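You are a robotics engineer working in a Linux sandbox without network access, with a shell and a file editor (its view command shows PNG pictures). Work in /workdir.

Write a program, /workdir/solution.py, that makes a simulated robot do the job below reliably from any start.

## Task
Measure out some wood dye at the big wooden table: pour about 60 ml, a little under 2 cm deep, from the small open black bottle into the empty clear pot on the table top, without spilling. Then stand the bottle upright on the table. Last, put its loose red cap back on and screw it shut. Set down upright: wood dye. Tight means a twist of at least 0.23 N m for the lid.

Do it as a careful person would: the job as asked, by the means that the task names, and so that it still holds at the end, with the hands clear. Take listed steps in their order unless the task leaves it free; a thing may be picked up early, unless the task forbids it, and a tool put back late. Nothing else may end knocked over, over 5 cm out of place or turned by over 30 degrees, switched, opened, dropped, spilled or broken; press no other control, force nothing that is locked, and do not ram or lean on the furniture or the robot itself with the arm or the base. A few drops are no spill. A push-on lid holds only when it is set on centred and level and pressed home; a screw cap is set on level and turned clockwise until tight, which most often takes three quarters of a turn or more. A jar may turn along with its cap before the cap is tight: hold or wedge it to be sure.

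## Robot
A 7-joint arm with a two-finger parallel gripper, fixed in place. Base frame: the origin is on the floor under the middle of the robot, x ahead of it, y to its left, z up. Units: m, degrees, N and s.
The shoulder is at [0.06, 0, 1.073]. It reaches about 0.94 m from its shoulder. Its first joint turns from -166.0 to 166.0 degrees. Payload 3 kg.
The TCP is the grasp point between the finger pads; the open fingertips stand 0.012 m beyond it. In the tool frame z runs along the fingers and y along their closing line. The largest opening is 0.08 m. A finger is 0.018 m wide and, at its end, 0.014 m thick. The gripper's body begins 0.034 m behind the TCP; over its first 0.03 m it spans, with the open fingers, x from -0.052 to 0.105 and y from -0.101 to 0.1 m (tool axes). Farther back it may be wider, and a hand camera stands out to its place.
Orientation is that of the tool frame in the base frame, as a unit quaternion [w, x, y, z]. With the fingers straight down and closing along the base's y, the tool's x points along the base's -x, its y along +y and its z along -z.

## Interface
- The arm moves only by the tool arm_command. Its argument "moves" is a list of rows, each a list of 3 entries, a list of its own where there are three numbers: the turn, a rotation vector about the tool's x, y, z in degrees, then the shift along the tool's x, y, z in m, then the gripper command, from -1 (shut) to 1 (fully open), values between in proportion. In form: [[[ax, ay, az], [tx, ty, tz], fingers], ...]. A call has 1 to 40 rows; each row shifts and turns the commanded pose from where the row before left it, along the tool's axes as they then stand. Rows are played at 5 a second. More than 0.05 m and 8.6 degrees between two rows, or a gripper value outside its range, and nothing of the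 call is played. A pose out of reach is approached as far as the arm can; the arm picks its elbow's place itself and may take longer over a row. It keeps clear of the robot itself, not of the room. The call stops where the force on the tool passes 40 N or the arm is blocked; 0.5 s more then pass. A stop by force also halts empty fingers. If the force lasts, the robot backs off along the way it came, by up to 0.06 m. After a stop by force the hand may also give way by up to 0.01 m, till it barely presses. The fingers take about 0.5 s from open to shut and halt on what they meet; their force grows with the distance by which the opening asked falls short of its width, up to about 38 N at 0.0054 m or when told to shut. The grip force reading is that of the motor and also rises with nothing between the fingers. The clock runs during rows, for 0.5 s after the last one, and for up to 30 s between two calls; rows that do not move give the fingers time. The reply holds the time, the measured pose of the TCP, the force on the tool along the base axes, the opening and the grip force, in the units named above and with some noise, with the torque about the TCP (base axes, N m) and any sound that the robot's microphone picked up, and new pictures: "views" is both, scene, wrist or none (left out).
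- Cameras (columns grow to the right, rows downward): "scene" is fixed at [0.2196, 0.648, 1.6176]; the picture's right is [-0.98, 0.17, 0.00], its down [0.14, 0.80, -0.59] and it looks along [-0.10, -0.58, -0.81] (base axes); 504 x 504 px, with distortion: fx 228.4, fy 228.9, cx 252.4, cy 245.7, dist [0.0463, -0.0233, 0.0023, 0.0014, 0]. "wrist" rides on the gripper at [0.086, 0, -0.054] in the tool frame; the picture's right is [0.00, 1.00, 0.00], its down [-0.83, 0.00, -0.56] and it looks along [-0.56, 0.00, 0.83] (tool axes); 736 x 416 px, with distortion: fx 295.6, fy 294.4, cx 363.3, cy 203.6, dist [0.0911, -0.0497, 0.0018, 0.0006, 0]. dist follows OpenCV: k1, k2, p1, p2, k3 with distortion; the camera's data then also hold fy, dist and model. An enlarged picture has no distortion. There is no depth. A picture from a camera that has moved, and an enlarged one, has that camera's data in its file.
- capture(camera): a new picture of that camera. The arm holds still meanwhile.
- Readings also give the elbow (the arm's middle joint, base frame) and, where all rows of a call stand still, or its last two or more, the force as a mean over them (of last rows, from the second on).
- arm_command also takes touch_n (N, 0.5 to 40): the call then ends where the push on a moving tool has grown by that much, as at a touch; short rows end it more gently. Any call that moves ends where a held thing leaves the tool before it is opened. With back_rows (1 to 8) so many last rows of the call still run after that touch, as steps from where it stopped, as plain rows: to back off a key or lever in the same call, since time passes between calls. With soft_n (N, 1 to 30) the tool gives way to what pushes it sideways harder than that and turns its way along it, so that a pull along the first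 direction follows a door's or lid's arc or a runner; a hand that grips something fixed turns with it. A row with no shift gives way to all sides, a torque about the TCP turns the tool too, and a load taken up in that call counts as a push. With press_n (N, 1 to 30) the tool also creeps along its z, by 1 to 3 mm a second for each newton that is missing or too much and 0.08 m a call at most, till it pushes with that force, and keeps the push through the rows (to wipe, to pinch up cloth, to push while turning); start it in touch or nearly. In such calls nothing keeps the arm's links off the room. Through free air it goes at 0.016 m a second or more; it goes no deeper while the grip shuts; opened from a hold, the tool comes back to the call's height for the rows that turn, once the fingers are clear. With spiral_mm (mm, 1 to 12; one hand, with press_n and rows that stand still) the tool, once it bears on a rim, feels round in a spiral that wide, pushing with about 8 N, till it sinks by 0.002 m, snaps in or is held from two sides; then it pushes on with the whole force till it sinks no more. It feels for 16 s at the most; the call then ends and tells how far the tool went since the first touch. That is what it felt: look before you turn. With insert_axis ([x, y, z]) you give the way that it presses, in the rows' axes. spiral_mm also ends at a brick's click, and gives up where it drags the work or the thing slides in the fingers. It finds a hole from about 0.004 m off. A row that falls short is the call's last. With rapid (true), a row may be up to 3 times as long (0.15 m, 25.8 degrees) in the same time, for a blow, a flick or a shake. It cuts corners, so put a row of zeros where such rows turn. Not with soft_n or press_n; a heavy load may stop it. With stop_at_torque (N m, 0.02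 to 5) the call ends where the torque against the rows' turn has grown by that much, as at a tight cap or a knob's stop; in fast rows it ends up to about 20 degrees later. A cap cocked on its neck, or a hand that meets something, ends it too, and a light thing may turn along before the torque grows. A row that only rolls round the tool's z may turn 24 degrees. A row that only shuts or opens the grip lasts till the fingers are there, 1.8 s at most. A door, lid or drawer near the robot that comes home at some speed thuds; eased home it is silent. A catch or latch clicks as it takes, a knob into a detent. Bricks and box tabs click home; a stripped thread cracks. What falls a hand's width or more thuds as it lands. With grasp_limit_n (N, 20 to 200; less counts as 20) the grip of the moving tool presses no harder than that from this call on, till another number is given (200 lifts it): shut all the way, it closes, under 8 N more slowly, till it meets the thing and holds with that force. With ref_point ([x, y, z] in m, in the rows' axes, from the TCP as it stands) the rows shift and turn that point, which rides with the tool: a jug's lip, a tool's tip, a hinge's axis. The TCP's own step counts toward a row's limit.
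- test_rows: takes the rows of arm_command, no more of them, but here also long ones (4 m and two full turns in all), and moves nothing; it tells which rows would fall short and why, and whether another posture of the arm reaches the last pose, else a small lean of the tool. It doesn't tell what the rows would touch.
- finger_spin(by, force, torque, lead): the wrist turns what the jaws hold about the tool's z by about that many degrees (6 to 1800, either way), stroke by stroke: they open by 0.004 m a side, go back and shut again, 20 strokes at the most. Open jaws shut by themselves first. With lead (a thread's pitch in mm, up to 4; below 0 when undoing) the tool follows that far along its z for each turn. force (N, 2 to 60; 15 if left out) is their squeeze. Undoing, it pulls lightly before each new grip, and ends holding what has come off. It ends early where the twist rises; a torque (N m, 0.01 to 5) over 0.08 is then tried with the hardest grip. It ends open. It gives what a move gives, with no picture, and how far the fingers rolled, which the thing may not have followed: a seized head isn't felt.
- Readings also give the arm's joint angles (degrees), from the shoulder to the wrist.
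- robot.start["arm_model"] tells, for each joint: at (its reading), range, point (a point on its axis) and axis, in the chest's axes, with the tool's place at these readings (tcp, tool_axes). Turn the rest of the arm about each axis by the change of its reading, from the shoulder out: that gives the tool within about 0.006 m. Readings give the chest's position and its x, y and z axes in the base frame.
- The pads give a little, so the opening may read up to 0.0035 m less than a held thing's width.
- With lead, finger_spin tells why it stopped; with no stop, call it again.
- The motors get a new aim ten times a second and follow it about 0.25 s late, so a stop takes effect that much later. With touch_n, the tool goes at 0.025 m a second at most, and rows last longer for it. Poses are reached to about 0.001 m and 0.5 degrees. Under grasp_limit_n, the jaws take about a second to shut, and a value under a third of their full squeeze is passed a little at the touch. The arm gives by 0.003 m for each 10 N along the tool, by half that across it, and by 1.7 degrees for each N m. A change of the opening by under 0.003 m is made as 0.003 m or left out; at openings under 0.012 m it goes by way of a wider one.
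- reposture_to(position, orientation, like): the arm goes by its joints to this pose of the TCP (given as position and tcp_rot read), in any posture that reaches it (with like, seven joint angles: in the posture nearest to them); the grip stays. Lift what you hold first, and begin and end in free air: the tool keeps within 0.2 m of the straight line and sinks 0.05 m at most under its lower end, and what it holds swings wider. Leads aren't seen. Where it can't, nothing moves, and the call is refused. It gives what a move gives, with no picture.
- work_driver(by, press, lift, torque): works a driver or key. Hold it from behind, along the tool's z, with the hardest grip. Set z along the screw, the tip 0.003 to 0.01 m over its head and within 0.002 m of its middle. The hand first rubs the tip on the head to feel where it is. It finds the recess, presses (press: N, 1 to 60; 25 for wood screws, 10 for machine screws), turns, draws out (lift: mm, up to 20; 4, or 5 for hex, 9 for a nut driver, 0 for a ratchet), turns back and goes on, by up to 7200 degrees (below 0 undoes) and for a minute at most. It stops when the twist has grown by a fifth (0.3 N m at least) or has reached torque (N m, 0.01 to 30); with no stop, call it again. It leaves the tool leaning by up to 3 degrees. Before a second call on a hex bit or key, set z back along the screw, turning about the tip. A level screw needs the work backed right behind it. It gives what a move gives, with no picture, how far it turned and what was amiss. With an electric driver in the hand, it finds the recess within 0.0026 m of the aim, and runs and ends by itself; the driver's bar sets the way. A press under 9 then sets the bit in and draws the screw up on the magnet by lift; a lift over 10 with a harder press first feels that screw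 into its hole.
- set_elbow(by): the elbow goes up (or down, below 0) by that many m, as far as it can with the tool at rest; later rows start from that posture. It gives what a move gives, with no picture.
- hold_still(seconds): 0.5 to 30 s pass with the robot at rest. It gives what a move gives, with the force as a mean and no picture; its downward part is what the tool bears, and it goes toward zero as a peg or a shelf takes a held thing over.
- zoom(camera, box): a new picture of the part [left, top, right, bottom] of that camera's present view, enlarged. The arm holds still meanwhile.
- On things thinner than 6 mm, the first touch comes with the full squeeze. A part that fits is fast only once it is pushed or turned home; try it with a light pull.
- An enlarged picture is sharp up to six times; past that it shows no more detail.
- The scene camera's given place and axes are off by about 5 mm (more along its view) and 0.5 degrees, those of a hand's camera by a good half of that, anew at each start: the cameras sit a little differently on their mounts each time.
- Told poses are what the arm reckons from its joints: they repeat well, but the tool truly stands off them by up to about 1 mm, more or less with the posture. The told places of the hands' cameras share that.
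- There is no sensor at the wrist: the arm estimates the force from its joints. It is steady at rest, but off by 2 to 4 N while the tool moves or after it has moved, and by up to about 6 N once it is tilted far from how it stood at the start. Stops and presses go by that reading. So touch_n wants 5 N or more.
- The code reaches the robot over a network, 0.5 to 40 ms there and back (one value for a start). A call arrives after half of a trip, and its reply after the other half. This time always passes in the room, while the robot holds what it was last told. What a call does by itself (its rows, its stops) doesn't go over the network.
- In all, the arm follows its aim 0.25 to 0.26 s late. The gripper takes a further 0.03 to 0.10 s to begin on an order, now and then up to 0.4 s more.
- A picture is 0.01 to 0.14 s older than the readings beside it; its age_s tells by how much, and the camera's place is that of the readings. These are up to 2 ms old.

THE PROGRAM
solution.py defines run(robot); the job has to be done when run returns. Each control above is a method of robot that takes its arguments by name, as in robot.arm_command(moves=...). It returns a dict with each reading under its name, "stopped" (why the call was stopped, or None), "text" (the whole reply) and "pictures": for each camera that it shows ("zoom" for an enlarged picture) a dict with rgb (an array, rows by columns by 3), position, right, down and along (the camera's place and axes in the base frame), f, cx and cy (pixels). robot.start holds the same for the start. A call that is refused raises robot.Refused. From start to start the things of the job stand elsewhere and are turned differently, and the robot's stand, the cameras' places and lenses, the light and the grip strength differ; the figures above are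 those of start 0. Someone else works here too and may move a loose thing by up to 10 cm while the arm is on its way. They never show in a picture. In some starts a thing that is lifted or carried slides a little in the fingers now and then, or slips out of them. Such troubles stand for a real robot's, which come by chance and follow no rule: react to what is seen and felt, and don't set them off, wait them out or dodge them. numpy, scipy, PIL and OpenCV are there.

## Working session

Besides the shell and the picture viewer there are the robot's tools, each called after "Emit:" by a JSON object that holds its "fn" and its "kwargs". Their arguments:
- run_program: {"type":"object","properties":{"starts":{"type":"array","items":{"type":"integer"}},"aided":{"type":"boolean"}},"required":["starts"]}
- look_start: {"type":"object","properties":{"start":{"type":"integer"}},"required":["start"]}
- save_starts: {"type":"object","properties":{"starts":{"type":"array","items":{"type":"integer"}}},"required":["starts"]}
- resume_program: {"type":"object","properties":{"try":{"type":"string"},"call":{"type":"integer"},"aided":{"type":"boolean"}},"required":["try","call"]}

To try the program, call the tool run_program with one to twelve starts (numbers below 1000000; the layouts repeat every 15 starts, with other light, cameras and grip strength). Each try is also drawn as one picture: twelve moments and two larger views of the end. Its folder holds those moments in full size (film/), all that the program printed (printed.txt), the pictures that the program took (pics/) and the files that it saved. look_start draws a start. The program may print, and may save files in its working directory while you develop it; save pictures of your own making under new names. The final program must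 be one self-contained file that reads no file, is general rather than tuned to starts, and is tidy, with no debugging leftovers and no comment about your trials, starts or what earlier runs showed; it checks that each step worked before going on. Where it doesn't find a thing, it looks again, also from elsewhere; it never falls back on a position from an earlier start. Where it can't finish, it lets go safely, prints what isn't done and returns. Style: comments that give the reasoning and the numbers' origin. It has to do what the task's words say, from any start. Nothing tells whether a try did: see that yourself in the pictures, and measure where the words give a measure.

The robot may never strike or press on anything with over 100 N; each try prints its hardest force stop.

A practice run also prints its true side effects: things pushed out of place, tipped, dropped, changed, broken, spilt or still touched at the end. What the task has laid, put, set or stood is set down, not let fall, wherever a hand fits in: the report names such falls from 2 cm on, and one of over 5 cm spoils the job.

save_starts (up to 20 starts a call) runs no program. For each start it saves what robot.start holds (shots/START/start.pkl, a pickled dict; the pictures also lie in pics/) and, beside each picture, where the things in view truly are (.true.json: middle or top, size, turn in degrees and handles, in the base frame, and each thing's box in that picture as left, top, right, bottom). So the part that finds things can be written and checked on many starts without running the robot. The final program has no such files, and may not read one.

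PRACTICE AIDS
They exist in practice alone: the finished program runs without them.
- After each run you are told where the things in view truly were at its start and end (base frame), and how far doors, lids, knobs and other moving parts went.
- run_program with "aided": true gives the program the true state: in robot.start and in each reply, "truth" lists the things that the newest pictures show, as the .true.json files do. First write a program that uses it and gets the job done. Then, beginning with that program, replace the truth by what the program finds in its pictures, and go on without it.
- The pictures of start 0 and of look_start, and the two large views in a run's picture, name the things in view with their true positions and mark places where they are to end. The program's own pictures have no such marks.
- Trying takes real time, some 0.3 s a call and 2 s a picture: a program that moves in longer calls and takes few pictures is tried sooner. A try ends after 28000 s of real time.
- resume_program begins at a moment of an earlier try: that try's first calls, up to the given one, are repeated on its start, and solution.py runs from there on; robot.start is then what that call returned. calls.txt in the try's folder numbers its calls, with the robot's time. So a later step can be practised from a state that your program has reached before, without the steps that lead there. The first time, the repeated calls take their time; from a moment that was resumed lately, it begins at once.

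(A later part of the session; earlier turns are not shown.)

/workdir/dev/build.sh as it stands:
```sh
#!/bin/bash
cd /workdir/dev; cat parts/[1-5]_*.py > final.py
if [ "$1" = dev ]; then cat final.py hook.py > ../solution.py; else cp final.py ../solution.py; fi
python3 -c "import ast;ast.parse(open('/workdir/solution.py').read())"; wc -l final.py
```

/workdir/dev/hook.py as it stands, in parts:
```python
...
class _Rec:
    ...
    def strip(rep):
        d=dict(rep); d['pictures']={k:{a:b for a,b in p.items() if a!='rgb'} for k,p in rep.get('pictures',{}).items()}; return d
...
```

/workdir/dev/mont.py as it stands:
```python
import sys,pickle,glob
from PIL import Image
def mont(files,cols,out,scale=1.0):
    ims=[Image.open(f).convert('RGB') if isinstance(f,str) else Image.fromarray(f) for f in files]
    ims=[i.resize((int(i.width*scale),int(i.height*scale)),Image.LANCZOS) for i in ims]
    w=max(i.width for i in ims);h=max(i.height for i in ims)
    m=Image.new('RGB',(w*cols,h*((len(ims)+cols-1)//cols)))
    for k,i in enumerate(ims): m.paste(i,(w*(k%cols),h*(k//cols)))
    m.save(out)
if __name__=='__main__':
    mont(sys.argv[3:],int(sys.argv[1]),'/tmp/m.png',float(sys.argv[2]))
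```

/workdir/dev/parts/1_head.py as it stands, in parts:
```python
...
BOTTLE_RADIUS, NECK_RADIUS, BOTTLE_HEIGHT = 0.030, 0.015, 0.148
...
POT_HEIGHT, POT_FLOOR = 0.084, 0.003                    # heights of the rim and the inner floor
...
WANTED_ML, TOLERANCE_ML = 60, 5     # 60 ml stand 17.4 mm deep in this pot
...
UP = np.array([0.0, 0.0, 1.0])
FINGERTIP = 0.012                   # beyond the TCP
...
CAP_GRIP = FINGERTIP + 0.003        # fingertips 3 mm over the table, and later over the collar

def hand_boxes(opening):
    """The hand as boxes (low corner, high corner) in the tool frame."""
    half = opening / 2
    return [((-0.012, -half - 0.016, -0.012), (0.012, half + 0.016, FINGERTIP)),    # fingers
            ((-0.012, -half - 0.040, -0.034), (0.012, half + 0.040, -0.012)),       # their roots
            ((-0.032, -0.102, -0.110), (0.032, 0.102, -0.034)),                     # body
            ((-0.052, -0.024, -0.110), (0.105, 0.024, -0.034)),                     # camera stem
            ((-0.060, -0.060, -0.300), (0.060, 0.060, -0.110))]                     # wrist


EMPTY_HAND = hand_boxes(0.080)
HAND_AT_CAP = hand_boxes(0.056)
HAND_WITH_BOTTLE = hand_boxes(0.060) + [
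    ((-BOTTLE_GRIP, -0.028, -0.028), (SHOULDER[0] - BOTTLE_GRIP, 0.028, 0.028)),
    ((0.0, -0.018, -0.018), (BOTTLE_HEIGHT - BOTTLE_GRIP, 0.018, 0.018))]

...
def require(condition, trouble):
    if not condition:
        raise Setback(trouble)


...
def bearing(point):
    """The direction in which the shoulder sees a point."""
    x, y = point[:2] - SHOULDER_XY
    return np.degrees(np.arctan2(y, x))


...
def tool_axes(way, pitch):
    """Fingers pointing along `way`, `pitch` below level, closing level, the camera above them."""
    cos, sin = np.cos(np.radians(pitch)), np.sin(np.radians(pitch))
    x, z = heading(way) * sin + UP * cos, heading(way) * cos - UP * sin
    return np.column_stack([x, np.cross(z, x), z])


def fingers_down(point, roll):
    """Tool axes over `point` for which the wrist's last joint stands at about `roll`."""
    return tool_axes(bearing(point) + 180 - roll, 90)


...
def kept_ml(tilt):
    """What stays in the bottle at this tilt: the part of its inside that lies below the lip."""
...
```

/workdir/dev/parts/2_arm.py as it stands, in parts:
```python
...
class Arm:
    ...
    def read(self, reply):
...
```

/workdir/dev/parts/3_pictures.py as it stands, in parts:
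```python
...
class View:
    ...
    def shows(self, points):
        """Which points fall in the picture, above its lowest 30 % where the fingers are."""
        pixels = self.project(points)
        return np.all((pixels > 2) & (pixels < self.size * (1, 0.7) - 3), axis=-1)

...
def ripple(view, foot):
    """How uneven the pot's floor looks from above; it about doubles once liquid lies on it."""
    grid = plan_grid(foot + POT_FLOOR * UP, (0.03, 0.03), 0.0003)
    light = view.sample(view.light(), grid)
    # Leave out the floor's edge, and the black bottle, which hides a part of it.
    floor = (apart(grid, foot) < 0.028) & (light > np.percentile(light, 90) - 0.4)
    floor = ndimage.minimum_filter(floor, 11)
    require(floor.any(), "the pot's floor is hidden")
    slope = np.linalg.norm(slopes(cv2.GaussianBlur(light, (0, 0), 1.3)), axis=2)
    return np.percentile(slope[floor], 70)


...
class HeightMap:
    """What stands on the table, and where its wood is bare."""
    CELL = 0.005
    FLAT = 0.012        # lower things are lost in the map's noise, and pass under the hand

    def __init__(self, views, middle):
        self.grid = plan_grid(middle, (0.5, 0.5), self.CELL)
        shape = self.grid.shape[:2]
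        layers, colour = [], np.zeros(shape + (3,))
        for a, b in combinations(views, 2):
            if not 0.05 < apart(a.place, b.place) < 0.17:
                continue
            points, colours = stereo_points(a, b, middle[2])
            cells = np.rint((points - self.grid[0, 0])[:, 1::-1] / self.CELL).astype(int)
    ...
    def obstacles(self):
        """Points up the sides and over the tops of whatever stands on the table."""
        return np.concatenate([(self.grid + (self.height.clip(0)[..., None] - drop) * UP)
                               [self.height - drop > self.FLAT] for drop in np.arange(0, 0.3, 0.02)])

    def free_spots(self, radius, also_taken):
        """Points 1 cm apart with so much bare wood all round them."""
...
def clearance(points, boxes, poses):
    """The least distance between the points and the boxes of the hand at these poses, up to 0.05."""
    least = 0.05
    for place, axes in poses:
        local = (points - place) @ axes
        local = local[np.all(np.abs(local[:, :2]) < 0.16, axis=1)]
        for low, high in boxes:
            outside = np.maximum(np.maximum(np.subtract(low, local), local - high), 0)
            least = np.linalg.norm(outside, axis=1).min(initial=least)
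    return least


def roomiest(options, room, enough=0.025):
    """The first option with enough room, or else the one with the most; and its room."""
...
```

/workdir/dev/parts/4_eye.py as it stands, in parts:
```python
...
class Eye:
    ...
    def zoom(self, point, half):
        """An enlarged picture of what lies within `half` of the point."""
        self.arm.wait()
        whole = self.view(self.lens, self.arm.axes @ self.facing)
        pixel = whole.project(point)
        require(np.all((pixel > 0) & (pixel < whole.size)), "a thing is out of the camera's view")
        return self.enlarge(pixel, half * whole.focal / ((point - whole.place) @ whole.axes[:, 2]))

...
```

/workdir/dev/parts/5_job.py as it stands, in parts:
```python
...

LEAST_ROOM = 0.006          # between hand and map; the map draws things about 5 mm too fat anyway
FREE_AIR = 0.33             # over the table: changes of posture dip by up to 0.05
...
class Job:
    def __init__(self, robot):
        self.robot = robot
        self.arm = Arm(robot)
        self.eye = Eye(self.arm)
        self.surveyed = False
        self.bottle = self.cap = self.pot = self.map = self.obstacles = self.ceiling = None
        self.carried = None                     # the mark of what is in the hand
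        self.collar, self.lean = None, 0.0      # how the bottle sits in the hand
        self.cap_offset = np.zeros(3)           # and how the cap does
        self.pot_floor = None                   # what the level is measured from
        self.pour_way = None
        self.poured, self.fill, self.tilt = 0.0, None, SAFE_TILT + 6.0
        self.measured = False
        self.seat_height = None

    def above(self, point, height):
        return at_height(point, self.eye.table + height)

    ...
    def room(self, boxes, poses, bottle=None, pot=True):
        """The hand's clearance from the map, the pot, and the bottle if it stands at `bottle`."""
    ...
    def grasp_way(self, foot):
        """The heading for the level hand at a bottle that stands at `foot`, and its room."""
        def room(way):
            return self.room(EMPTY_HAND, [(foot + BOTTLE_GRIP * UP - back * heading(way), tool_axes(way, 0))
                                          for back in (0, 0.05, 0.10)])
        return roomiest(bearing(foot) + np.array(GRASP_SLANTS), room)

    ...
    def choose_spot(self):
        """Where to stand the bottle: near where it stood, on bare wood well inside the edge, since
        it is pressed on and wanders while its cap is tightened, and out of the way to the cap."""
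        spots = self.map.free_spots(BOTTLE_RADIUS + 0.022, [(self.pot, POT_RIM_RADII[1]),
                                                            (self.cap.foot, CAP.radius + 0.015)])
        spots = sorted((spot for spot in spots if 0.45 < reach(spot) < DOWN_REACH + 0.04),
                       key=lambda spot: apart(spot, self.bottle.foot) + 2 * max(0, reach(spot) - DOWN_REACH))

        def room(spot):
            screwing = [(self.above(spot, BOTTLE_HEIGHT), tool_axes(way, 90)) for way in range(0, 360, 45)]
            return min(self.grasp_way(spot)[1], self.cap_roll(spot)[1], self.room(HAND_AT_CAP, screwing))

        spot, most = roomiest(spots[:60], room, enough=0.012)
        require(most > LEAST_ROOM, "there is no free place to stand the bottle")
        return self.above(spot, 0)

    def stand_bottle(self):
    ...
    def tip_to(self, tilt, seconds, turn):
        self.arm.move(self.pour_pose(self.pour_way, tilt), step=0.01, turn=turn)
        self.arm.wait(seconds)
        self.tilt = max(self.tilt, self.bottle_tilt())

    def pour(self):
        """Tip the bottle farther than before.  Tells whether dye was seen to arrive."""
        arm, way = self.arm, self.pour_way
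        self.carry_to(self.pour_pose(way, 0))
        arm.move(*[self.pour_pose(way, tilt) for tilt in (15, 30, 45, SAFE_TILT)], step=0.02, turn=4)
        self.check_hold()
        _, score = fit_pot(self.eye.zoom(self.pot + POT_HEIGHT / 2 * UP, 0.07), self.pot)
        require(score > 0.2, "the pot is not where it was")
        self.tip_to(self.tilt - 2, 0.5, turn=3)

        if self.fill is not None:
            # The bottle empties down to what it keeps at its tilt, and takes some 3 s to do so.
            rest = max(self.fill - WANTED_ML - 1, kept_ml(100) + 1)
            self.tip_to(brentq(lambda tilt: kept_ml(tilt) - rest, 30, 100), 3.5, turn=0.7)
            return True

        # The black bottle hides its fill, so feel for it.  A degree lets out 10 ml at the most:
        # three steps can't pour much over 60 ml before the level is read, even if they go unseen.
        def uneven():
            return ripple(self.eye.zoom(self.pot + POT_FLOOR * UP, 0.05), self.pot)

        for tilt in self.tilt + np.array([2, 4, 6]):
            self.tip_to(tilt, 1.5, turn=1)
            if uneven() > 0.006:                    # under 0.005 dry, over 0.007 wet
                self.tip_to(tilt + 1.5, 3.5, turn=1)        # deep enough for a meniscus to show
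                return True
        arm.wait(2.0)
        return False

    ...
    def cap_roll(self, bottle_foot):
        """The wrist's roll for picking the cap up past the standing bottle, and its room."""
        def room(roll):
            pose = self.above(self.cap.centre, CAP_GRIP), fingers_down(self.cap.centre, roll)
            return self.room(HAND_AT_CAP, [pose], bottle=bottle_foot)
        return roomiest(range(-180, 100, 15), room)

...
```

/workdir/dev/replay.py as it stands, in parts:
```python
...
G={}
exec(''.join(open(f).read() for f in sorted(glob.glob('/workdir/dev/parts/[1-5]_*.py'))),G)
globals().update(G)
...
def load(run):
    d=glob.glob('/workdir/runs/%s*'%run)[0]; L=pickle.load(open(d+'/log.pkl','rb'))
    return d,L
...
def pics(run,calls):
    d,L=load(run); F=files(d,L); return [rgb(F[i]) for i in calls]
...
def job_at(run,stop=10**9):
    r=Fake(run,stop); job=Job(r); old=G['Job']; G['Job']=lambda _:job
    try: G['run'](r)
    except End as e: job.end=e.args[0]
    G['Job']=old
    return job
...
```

View /tmp/m.png

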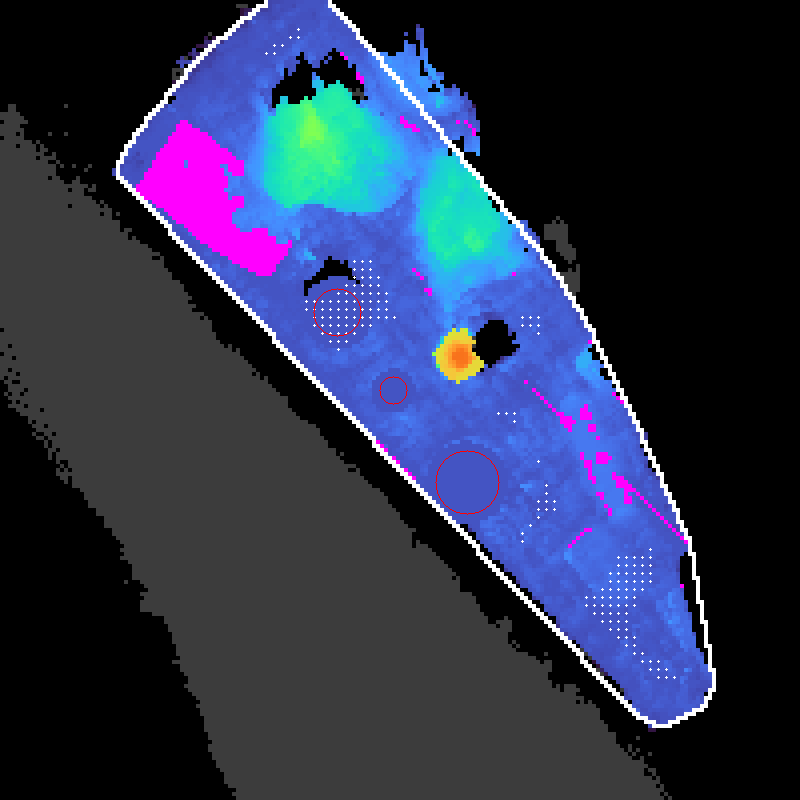

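```bash
cd /workdir; cat > /tmp/c.py <<'E'
exec(open('/workdir/dev/replay.py').read())
j=job_at('023',175)
s=j.above(j.bottle.foot,0)
print(j.grasp_way(s),j.cap_roll(s),j.room(HAND_AT_CAP,[(j.above(s, BOTTLE_HEIGHT), tool_axes(way, 90)) for way in range(0, 360, 45)]))
for roll in range(-180,100,15):
    pose=j.above(j.cap.centre, CAP_GRIP), fingers_down(j.cap.centre, roll)
    print(roll,round(bearing(j.cap.centre)+180-roll)%360,np.array([j.room([b],[pose],bottle=s) for b in HAND_AT_CAP])*1000, np.array([clearance(j.obstacles,HAND_AT_CAP,[pose])])*1000)
print(j.map.top.sum(), len(j.map.free_spots(0.052,[])))
E
python3 /tmp/c.py | tail -22
```

```text
Not done: measuring out the dye and standing the bottle; putting the cap on; screwing it down; tightening it; taking the hand away.
(np.float64(19.24983932673156), np.float64(0.027476009537033)) (45, np.float64(0.0015295962690107124)) 0.05
-180 42 [ 0.  10.2  0.   0.   5.7] [0.]
-165 27 [ 0.  10.2  0.   0.  10.2] [0.]
-150 12 [ 0.  10.2  0.   0.   8.5] [0.]
-135 357 [ 1.5 10.3 12.   0.   4.4] [0.]
-120 342 [ 9.5 14.   3.  12.3  0. ] [0.]
-105 327 [16.   6.2  0.   3.7  3. ] [0.]
-90 312 [17.3  0.   0.   2.3  5.7] [0.]
-75 297 [18.7  0.   0.   1.3 10.2] [0.]
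-60 282 [17.4  1.2  0.  10.9  8.5] [0.]
-45 267 [18.7  8.1  0.  25.4  4.4] [0.]
-30 252 [14.5 17.7  4.3 13.8  0. ] [0.]
-15 237 [ 6.8 12.3  0.   8.5  3. ] [3.]
0 222 [ 0.  10.2  0.  11.5  5.7] [0.]
15 207 [ 0.  10.2  0.  13.1 10.2] [0.]
30 192 [ 0.  10.2  0.  10.3  8.5] [0.]
45 177 [ 1.5 10.3 12.  10.3  4.4] [1.5]
60 162 [ 9.5 14.   3.  17.9  0. ] [0.]
75 147 [16.   6.2  0.   0.   3. ] [0.]
90 132 [17.3  0.   0.   0.   5.7] [0.]
11373 355
```

```bash
cd /workdir; python3 - <<'E'
def sub(f,a,b,n=1):
    s=open('dev/parts/'+f).read(); assert s.count(a)>=1,(f,a); open('dev/parts/'+f,'w').write(s.replace(a,b))
s=open('dev/parts/1_head.py').read()
a=s.index('def hand_boxes'); b=s.index('EMPTY_HAND =')
s=s[:a]+'''def hand_boxes(opening):
    """The hand in the tool frame, as boxes: low corner, high corner, and a rounding added to them."""
    half = opening / 2
    return [((-0.012, -half - 0.016, -0.012), (0.012, half + 0.016, FINGERTIP), 0),     # fingers
            ((-0.012, -half - 0.040, -0.034), (0.012, half + 0.040, -0.012), 0),        # their roots
            ((-0.032, -0.102, -0.110), (0.032, 0.102, -0.034), 0),                      # body
            ((-0.052, -0.024, -0.110), (0.105, 0.024, -0.034), 0),                      # camera stem
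            ((0, 0, -0.260), (0, 0, -0.165), 0.055)]                                    # wrist


'''+s[b:]
s=s.replace("0.028, 0.028)),","0.028, 0.028), 0),").replace("0.018, 0.018))]","0.018, 0.018), 0)]")
open('dev/parts/1_head.py','w').write(s)
sub('3_pictures.py',"for low, high in boxes:","for low, high, rounding in boxes:")
sub('3_pictures.py',"least = np.linalg.norm(outside, axis=1).min(initial=least)","least = np.min(np.linalg.norm(outside, axis=1) - rounding, initial=least)")
sub('3_pictures.py',"    FLAT = 0.012        # lower things are lost in the map's noise, and pass under the hand\n",
"    FLAT = 0.012        # lower things are lost in the map's noise\n    LOW = 0.020         # lower things pass under the hand\n")
sub('3_pictures.py',"[self.height - drop > self.FLAT]","[self.height - drop > self.LOW]")
sub('5_job.py',"LEAST_ROOM = 0.006          # between hand and map; the map draws things about 5 mm too fat anyway","LEAST_ROOM = 0.003          # between hand and map, which draws things a few mm too fat anyway")
sub('5_job.py',"range(-180, 100, 15), room)","range(-190, 105, 5), room)")
sub('5_job.py','''        spot, most = roomiest(spots[:60], room, enough=0.012)
        require(most > LEAST_ROOM, "there is no free place to stand the bottle")
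        return self.above(spot, 0)
''','''        spot, most = roomiest(spots[:40], room, enough=0.010)
        return self.above(spot if most > LEAST_ROOM else self.bottle.foot, 0)
''')
sub('5_job.py','''        for tilt in self.tilt + np.array([2, 4, 6]):
            self.tip_to(tilt, 1.5, turn=1)
            if uneven() > 0.006:                    # under 0.005 dry, over 0.007 wet
                self.tip_to(tilt + 1.5, 3.5, turn=1)        # deep enough for a meniscus to show
                return True
''','''        self.dry_ripple = self.dry_ripple or uneven()
        for tilt in self.tilt + np.array([2, 4, 6]):
            self.tip_to(tilt, 1.5, turn=1)
            now = uneven()
            if now > max(0.006, 1.7 * self.dry_ripple):     # dry 0.001 to 0.005, wet 0.007 and more
                self.tip_to(tilt + 1.5, 3.5, turn=1)        # deep enough for a meniscus to show
                return True
            self.dry_ripple = now
''')
sub('5_job.py',"        self.pour_way = None\n","        self.pour_way = self.dry_ripple = None\n")
E
cat > /tmp/c.py <<'E'
exec(open('/workdir/dev/replay.py').read())
import time
j=job_at('023',63); t=time.time()
s=j.choose_spot(); print(s*1000,j.grasp_way(s),j.cap_roll(s),time.time()-t)
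mont(pics('023',[69,157,175,76,82,148]),3,'/tmp/m.png',0.6)
E
python3 /tmp/c.py | tail -2; dev/build.sh dev
```

```text
[391.7 463.1 870. ] (np.float64(19.38548985788541), np.float64(0.026049558798819285)) (50, np.float64(0.012332431151054882)) 0.09361028671264648
1260 final.py
```

View /tmp/m.png

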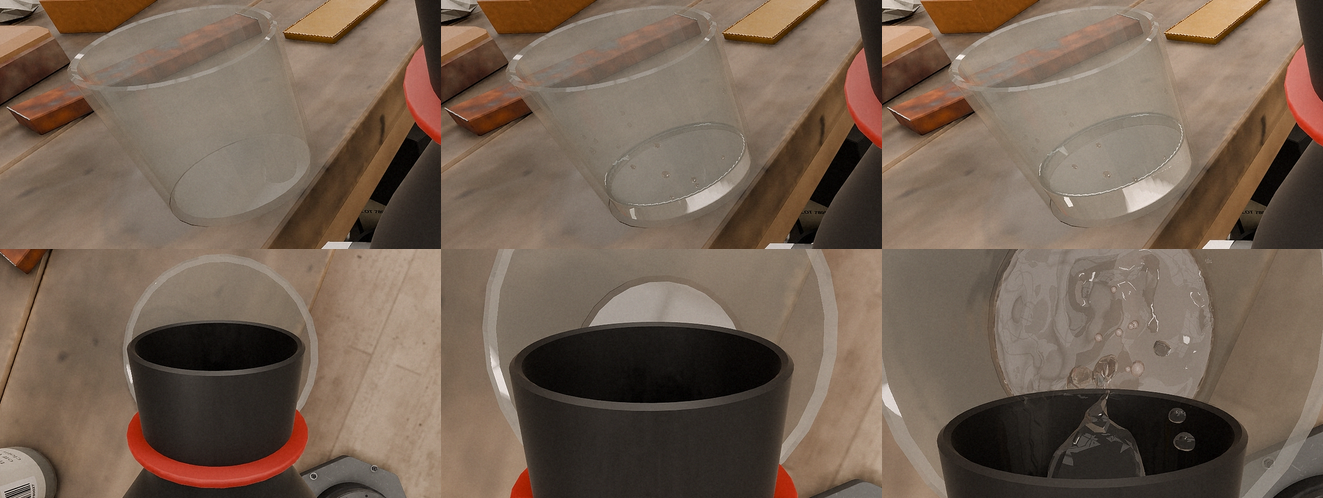

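```bash
cd /workdir; cat > dev/ed.py <<'E'
def sub(f,a,b):
    import glob
    f=glob.glob('/workdir/dev/parts/%s*'%f)[0]
    s=open(f).read(); assert s.count(a)==1,(f,s.count(a),a); open(f,'w').write(s.replace(a,b))
def between(f,a,b,new):
    import glob
    f=glob.glob('/workdir/dev/parts/%s*'%f)[0]
    s=open(f).read(); i=s.index(a); j=s.index(b,i); open(f,'w').write(s[:i]+new+s[j:])
E
python3 - <<'E'
exec(open('/workdir/dev/ed.py').read())
sub('3','''    """How uneven the pot's floor looks from above; it about doubles once liquid lies on it."""''',
'''    """How uneven the pot's floor looks from above: under 0.005 when dry, over 0.007 once liquid
    runs onto it, and 0 while too little of it shows."""''')
sub('3','''    require(floor.any(), "the pot's floor is hidden")
''','''    if floor.mean() < 0.1:
        return 0.0
''')
sub('5','''        def uneven():
            return ripple(self.eye.zoom(self.pot + POT_FLOOR * UP, 0.05), self.pot)

        self.dry_ripple = self.dry_ripple or uneven()
''','')
sub('5',"now = uneven()","now = ripple(self.eye.zoom(self.pot + POT_FLOOR * UP, 0.05), self.pot)")
sub('5',"1.7 * self.dry_ripple):     # dry 0.001 to 0.005, wet 0.007 and more","1.7 * self.dry_ripple):")
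sub('5',"        self.pour_way = self.dry_ripple = None\n","        self.pour_way, self.dry_ripple = None, 0.0\n")
E
dev/build.sh dev
```

```text
1258 final.py
```

Emit:
{"fn": "run_program", "kwargs": {"starts": [0,7], "aided": true}}

```text
start 0: the program ran to its end; ended at 362 s after 246 calls; force stops 2, the hardest at 45 N; side effects: none; picture: runs/024_start0/film.png
truly, at the start (base frame, m): wood dye bottle middle [0.391, 0.459, 0.944], turned 32.0 degrees; odds pot middle [0.553, 0.246, 0.912], turned 152.0 degrees; main table top [0.861, 0.387, 0.87], turned -45.0 degrees
truly, at the end (base frame, m): wood dye bottle middle [0.399, 0.468, 0.944], turned -138.0 degrees; odds pot middle [0.553, 0.246, 0.912], turned 152.0 degrees; main table top [0.861, 0.387, 0.87], turned -45.0 degrees; lid middle [0.399, 0.468, 1.014], turned 42.0 degrees; release spray can middle [0.544, 0.403, 0.945], turned -165.0 degrees; work cap middle [0.489, 0.77, 1.076]; rag middle [0.38, 0.664, 0.895], its own corners [[0.411, 0.63, 0.871], [0.278, 0.61, 0.878], [0.342, 0.598, 0.924], [0.503, 0.653, 0.876]], 16% lying open; rag middle [0.562, 0.573, 0.892], its own corners [[0.623, 0.518, 0.871], [0.5, 0.48, 0.871], [0.5, 0.577, 0.878], [0.649, 0.575, 0.877]], 23% lying open; rag middle [0.249, 0.598, 0.872], its own corners [[0.199, 0.699, 0.871], [0.139, 0.611, 0.871], [0.302, 0.5, 0.871], [0.35, 0.593, 0.871]], 100% lying open
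truly, parts that move: bench vice jaw slides from -14 (shut) to 36 (open) mm: 0 at the start, 0 to 0 on the way, 0 at the end
The pot holds 56 ml.
Done.

start 7: the program ran to its end; ended at 363 s after 250 calls; force stops 2, the hardest at 41 N; side effects: none; picture: runs/024_start7/film.png
truly, at the start (base frame, m): wood dye bottle middle [0.402, 0.431, 0.944], turned 84.0 degrees; odds pot middle [0.582, 0.228, 0.912], turned 24.0 degrees; main table top [0.861, 0.387, 0.87], turned -45.0 degrees; release spray can middle [0.544, 0.403, 0.945], turned -165.0 degrees; lid middle [0.46, 0.361, 0.878], turned -135.0 degrees
truly, at the end (base frame, m): wood dye bottle middle [0.394, 0.447, 0.944], turned -64.0 degrees; odds pot middle [0.582, 0.228, 0.912], turned 24.0 degrees; main table top [0.861, 0.387, 0.87], turned -45.0 degrees; lid middle [0.394, 0.447, 1.014], turned 73.0 degrees; release spray can middle [0.544, 0.403, 0.945], turned -165.0 degrees; work cap middle [0.49, 0.77, 1.076]; rag middle [0.562, 0.573, 0.892], its own corners [[0.623, 0.518, 0.871], [0.5, 0.48, 0.871], [0.5, 0.577, 0.878], [0.649, 0.575, 0.877]], 23% lying open; rag middle [0.38, 0.664, 0.895], its own corners [[0.411, 0.63, 0.871], [0.279, 0.61, 0.878], [0.342, 0.598, 0.924], [0.504, 0.652, 0.876]], 16% lying open; rag middle [0.249, 0.597, 0.872], its own corners [[0.2, 0.699, 0.871], [0.139, 0.611, 0.871], [0.302, 0.5, 0.871], [0.35, 0.593, 0.871]], 100% lying open; bench vice jaw middle [0.453, 0.837, 1.006], slid to 0.0 (shut -0.014, open 0.036)
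truly, parts that move: bench vice jaw slides from -14 (shut) to 36 (open) mm: 0 at the start, 0 to 0 on the way, 0 at the end
The pot holds 58 ml.
Done.
```

```bash
cd /workdir; for r in 024_start0 024_start7; do echo == $r; awk '/choose_spot/{p=1} /liquid_depth [0-9]|pour_dye/{print} p' runs/$r/notes.txt | cut -c1-150; done
```

```text
== 024_start0
#152 liquid_depth 25.16
#170 liquid_depth 55.86
#170 pour_dye fill 141.2 slant -50
#170 choose_spot [392.  463.1 870. ] from [390.9 459.5 870. ] -28 0.02612 (50, np.float64(0.01220491247347253))
#174 held_collar [50.1 -0.1  1.5] 0.06082
#176 touch_down False [391.9 462.4 963.1] -6.4
#177 touch_down True [391.7 462.2 950.8] -2.4
#181 follow collar [ 393.1  463.1 1000.9] [-0. -0.] table 0.8700 [ 2.3  0.2  5.4  2.7 -1.1  2.8]
#187 follow cap [459.7 361.1 877.8] [ 0.  -0.2] table 0.8703 [ 2.3 -0.2  5.1  0.9 -0.8  3.1]
#190 follow cap [459.7 361.1 877.8] [0.  0.1] table 0.8703 [ 2.2 -0.2  5.2  1.  -0.5  3.2]
#193 ease_down [-0.   0.4  0.1]
#196 take_cap [-0.1  0.   0. ] 0.0344
#199 follow collar [ 393.3  463.1 1001.2] [ 0.  -0.1] table 0.8703 [ 2.2 -0.2  5.2  1.  -0.6  3.2]
#202 follow collar [ 393.5  463.  1001.2] [ 0.2 -0.3] table 0.8703 [ 2.2 -0.2  5.2  0.9 -0.5  3.3]
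#205 ease_down [ 0.7 -0.2  0.3]
#206 touch_down True [ 394.4  462.8 1026.2] 2.2
#206 seat_cap True 0.1559 -192.7
#207 screw 0 1026 10.6 -0.07 -192.6 
#208 screw 280 1023 9.4 -0.17 86.1 
#209 screw 0 1024 3 -0.1 86.2 
#215 look_at_capped_bottle [ 395.   463.2 1011.1]
#219 ease_down [-0.4 -0.4 -0.6]
#220 touch_down True [ 394.9  462.7 1034.3] 4.4
#221 screw 24 1034 30 0.04 -169.9 
#222 screw 20 1034 35.1 0.08 -150 
#224 screw 80 1034 6.3 0.05 -106.3 stopped in row 24: the force o
#225 screw 0 1035 2.4 0.05 -106.2 
#229 look_at_capped_bottle [ 397.1  465.4 1011.1]
#233 ease_down [-0.2 -0.7  0.4]
#234 touch_down True [ 397.1  465.1 1034.1] 1.3
#235 screw 24 1034 30.5 0.19 -170.6 
#236 screw 20 1034 33.8 0.1 -150.5 
#238 screw 80 1034 4.2 -0.19 -120.8 stopped in row 17: the force o
#242 look_at_capped_bottle [ 399.1  468.5 1011.1]
== 024_start7
#156 liquid_depth 13.52
#174 liquid_depth 57.99
#174 pour_dye fill 113.8 slant -42
#174 choose_spot [392.3 439.5 870.2] from [402.4 430.5 870.2] -28 0.02999 (50, np.float64(0.010568038385751856))
#178 held_collar [50.5 -0.5  2.8] 0.4672
#180 touch_down False [390.5 437.6 963.7] 2.5
#181 touch_down True [389.8 437.8 949.8] 2.4
#185 follow collar [ 391.   439.  1001.1] [-0. -0.] table 0.8702 [-2.1 -0.6 -0.8  4.8  0.2  3.4]
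#191 follow cap [460.1 360.4 877.7] [ 0.2 -0.1] table 0.8702 [-2.3 -0.6 -1.1  4.9  1.2  3.2]
#194 follow cap [459.9 360.3 878.2] [ 0.9 -0.5] table 0.8707 [-2.1 -1.3 -1.4  2.3  0.7  2.1]
#197 ease_down [0.5 0.2 0.3]
#200 take_cap [0.5 0.  0. ] 0.0344
#203 follow collar [ 392.   439.3 1001.4] [0.1 0. ] table 0.8705 [-2.2 -1.3 -1.3  2.4  0.7  2.2]
#206 follow collar [ 392.   439.4 1001.4] [-0.   0.1] table 0.8705 [-2.2 -1.3 -1.3  2.5  0.7  2.1]
#209 ease_down [-0.1 -0.4  0.4]
#210 touch_down True [ 391.1  438.5 1024.6] 1.5
#210 seat_cap True 0.1541 -194.4
#211 screw 0 1025 11.1 0.06 -194.3 
#212 screw 280 1022 7.7 0.04 84.9 
#213 screw 0 1022 3.3 0.07 84.8 
#219 look_at_capped_bottle [ 390.3  440.8 1011.3]
#223 ease_down [-0.2 -0.5  0.2]
#224 touch_down True [ 390.2  440.9 1034.4] 2
#225 screw 24 1034 29.5 0.1 -170.2 
#226 screw 20 1034 35.3 0.12 -150.1 
#228 screw 80 1034 5.9 0.11 -121.6 stopped in row 16: the force o
#229 screw 0 1035 0.4 0.06 -121.4 
#233 look_at_capped_bottle [ 391.9  443.6 1011.3]
#237 ease_down [ 0.6 -0.8  0.2]
#238 touch_down True [ 392.6  443.1 1034.1] 1.9
#239 screw 24 1034 28.4 0.15 -171.2 
#240 screw 20 1034 36.3 0.11 -151.4 
#242 screw 80 1034 2.6 -0.13 -138.1 stopped in row 8: the force on
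#246 look_at_capped_bottle [ 394.5  447.1 1011.3]
```

View /workdir/runs/024_start0/film.png

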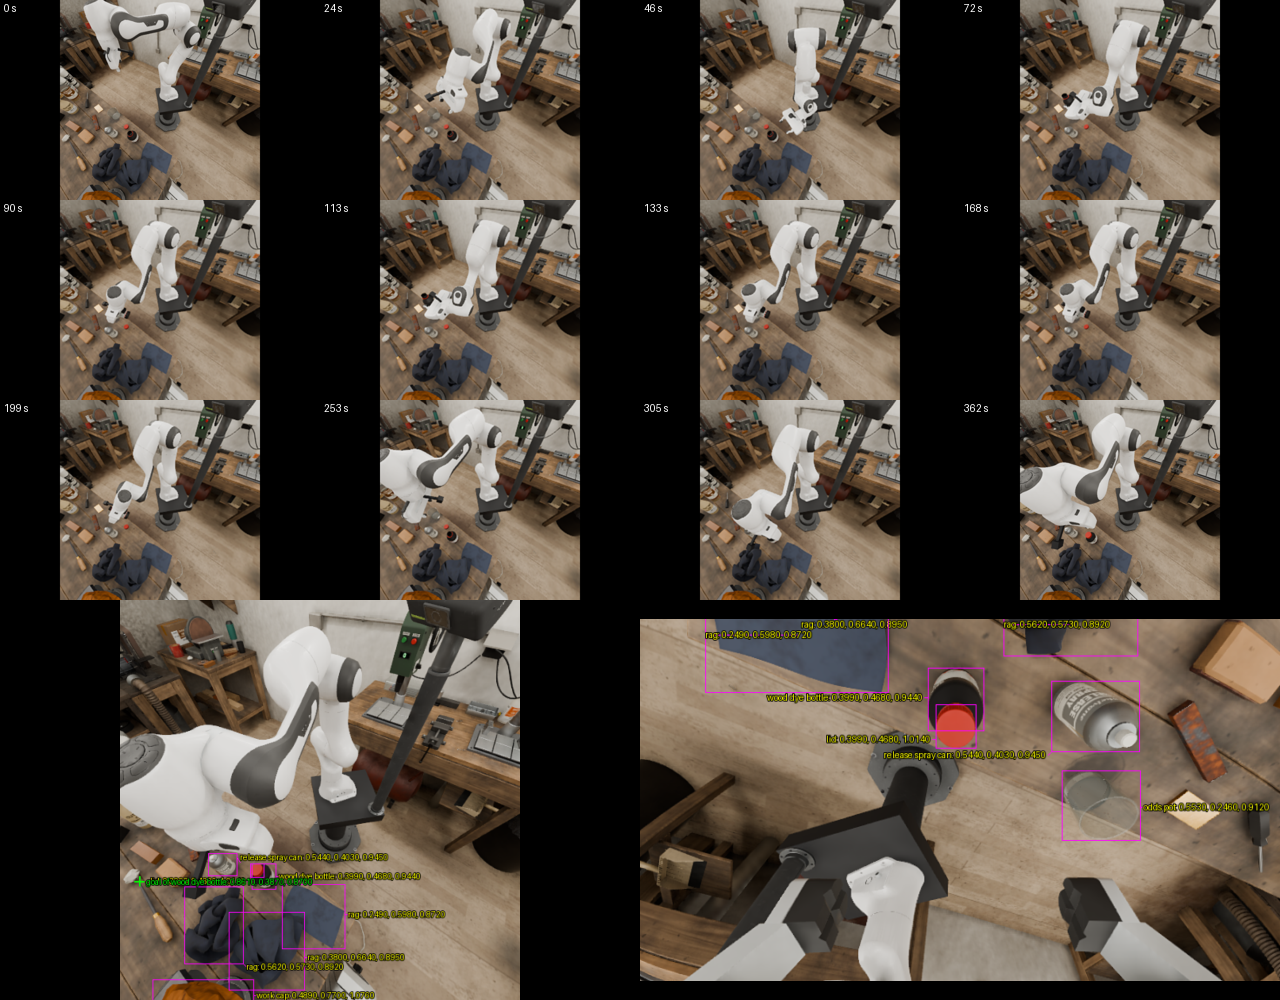

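```bash
cd /workdir; cat > dev/ev.py <<'E'
import sys,glob,pickle,re,numpy as np
for d in sorted(glob.glob('/workdir/runs/%s_*'%sys.argv[1]),key=lambda s:int(s.split('start')[1])):
    L=pickle.load(open(d+'/log.pkl','rb')); N=open(d+'/notes.txt').read().splitlines()
    def rel(i):
        for j in range(i,0,-1):
            if isinstance(L[j][2],str): continue
            T={t['name']:t for t in L[j][2].get('truth',[]) if t['name']!='lid' or abs(t['size'][0]-0.036)<0.001}
            if 'lid' in T and 'wood dye bottle' in T: return T['lid']['yaw']-T['wood dye bottle']['yaw']
    def get(k): return [(int(n.split()[0][1:]),n.split(k,1)[1].strip()) for n in N if n.split()[1]==k]
    seats=get('seat_cap'); out=[d.split('/')[-1]]
    lv=[(i,v) for i,v in get('liquid_depth') if v!='None']; tips=get('tip_to')
    out.append('ml '+' '.join('%s@%s'%(v[:4],[t for j,t in tips if j<i][-1].replace(' ','/')) for i,v in lv if any(j<i for j,t in tips)))
    rp=[float(v) for i,v in get('ripple') if v[0]!='S']; out.append('rip '+' '.join('%.1f'%r for r in rp[-3:])+' max %.1f'%max(rp[:-1]+[0]))
    out.append('seat '+' '.join(v.split()[1] for i,v in seats))
    if seats and rel(seats[-1][0]) is not None:
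        r0=rel(seats[-1][0]); out.append('total %s'%[round((r0-rel(i))%360) for i,_ in get('look_at_capped_bottle')])
    tw=[]
    for i,v in get('screw'):
        if v.startswith('20 ') and L[i+1][0]=='hold_still': tw.append('%.2f'%(L[i][2]['moment'][2]-L[i+1][2]['moment'][2]))
    out.append('twist '+' '.join(tw))
    out+=[n for n in N if 'SETBACK' in n or 'SOUND' in n][:4]
    print(' | '.join(out))
E
python3 dev/ev.py 024
```

```text
024_start0 | ml 25.1@83.48/83.54 55.8@87.1/86.97 | rip 3.5 3.6 7.1 max 3.9 | seat 0.1559 | total [245, 260, 260] | twist 0.16 0.22
024_start7 | ml 13.5@85.42/85.25 57.9@90.22/90.11 | rip 2.4 2.7 6.6 max 2.7 | seat 0.1541 | total [244, 258, 259] | twist 0.08 0.15
```

```bash
cd /workdir; python3 - <<'E'
exec(open('/workdir/dev/ed.py').read())
sub('5','''            # The bottle empties down to what it keeps at its tilt, and takes some 3 s to do so.
            rest = max(self.fill - WANTED_ML - 1, kept_ml(100) + 1)
            self.tip_to(brentq(lambda tilt: kept_ml(tilt) - rest, 30, 100), 3.5, turn=0.7)''',
'''            # The bottle empties down to what it keeps at its tilt; the last 3 ml are slow to come.
            rest = max(self.fill - WANTED_ML - 3, kept_ml(100) + 1)
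            self.tip_to(brentq(lambda tilt: kept_ml(tilt) - rest, 30, 100), 4.0, turn=0.7)''')
E
dev/build.sh dev
```

```text
1258 final.py
```

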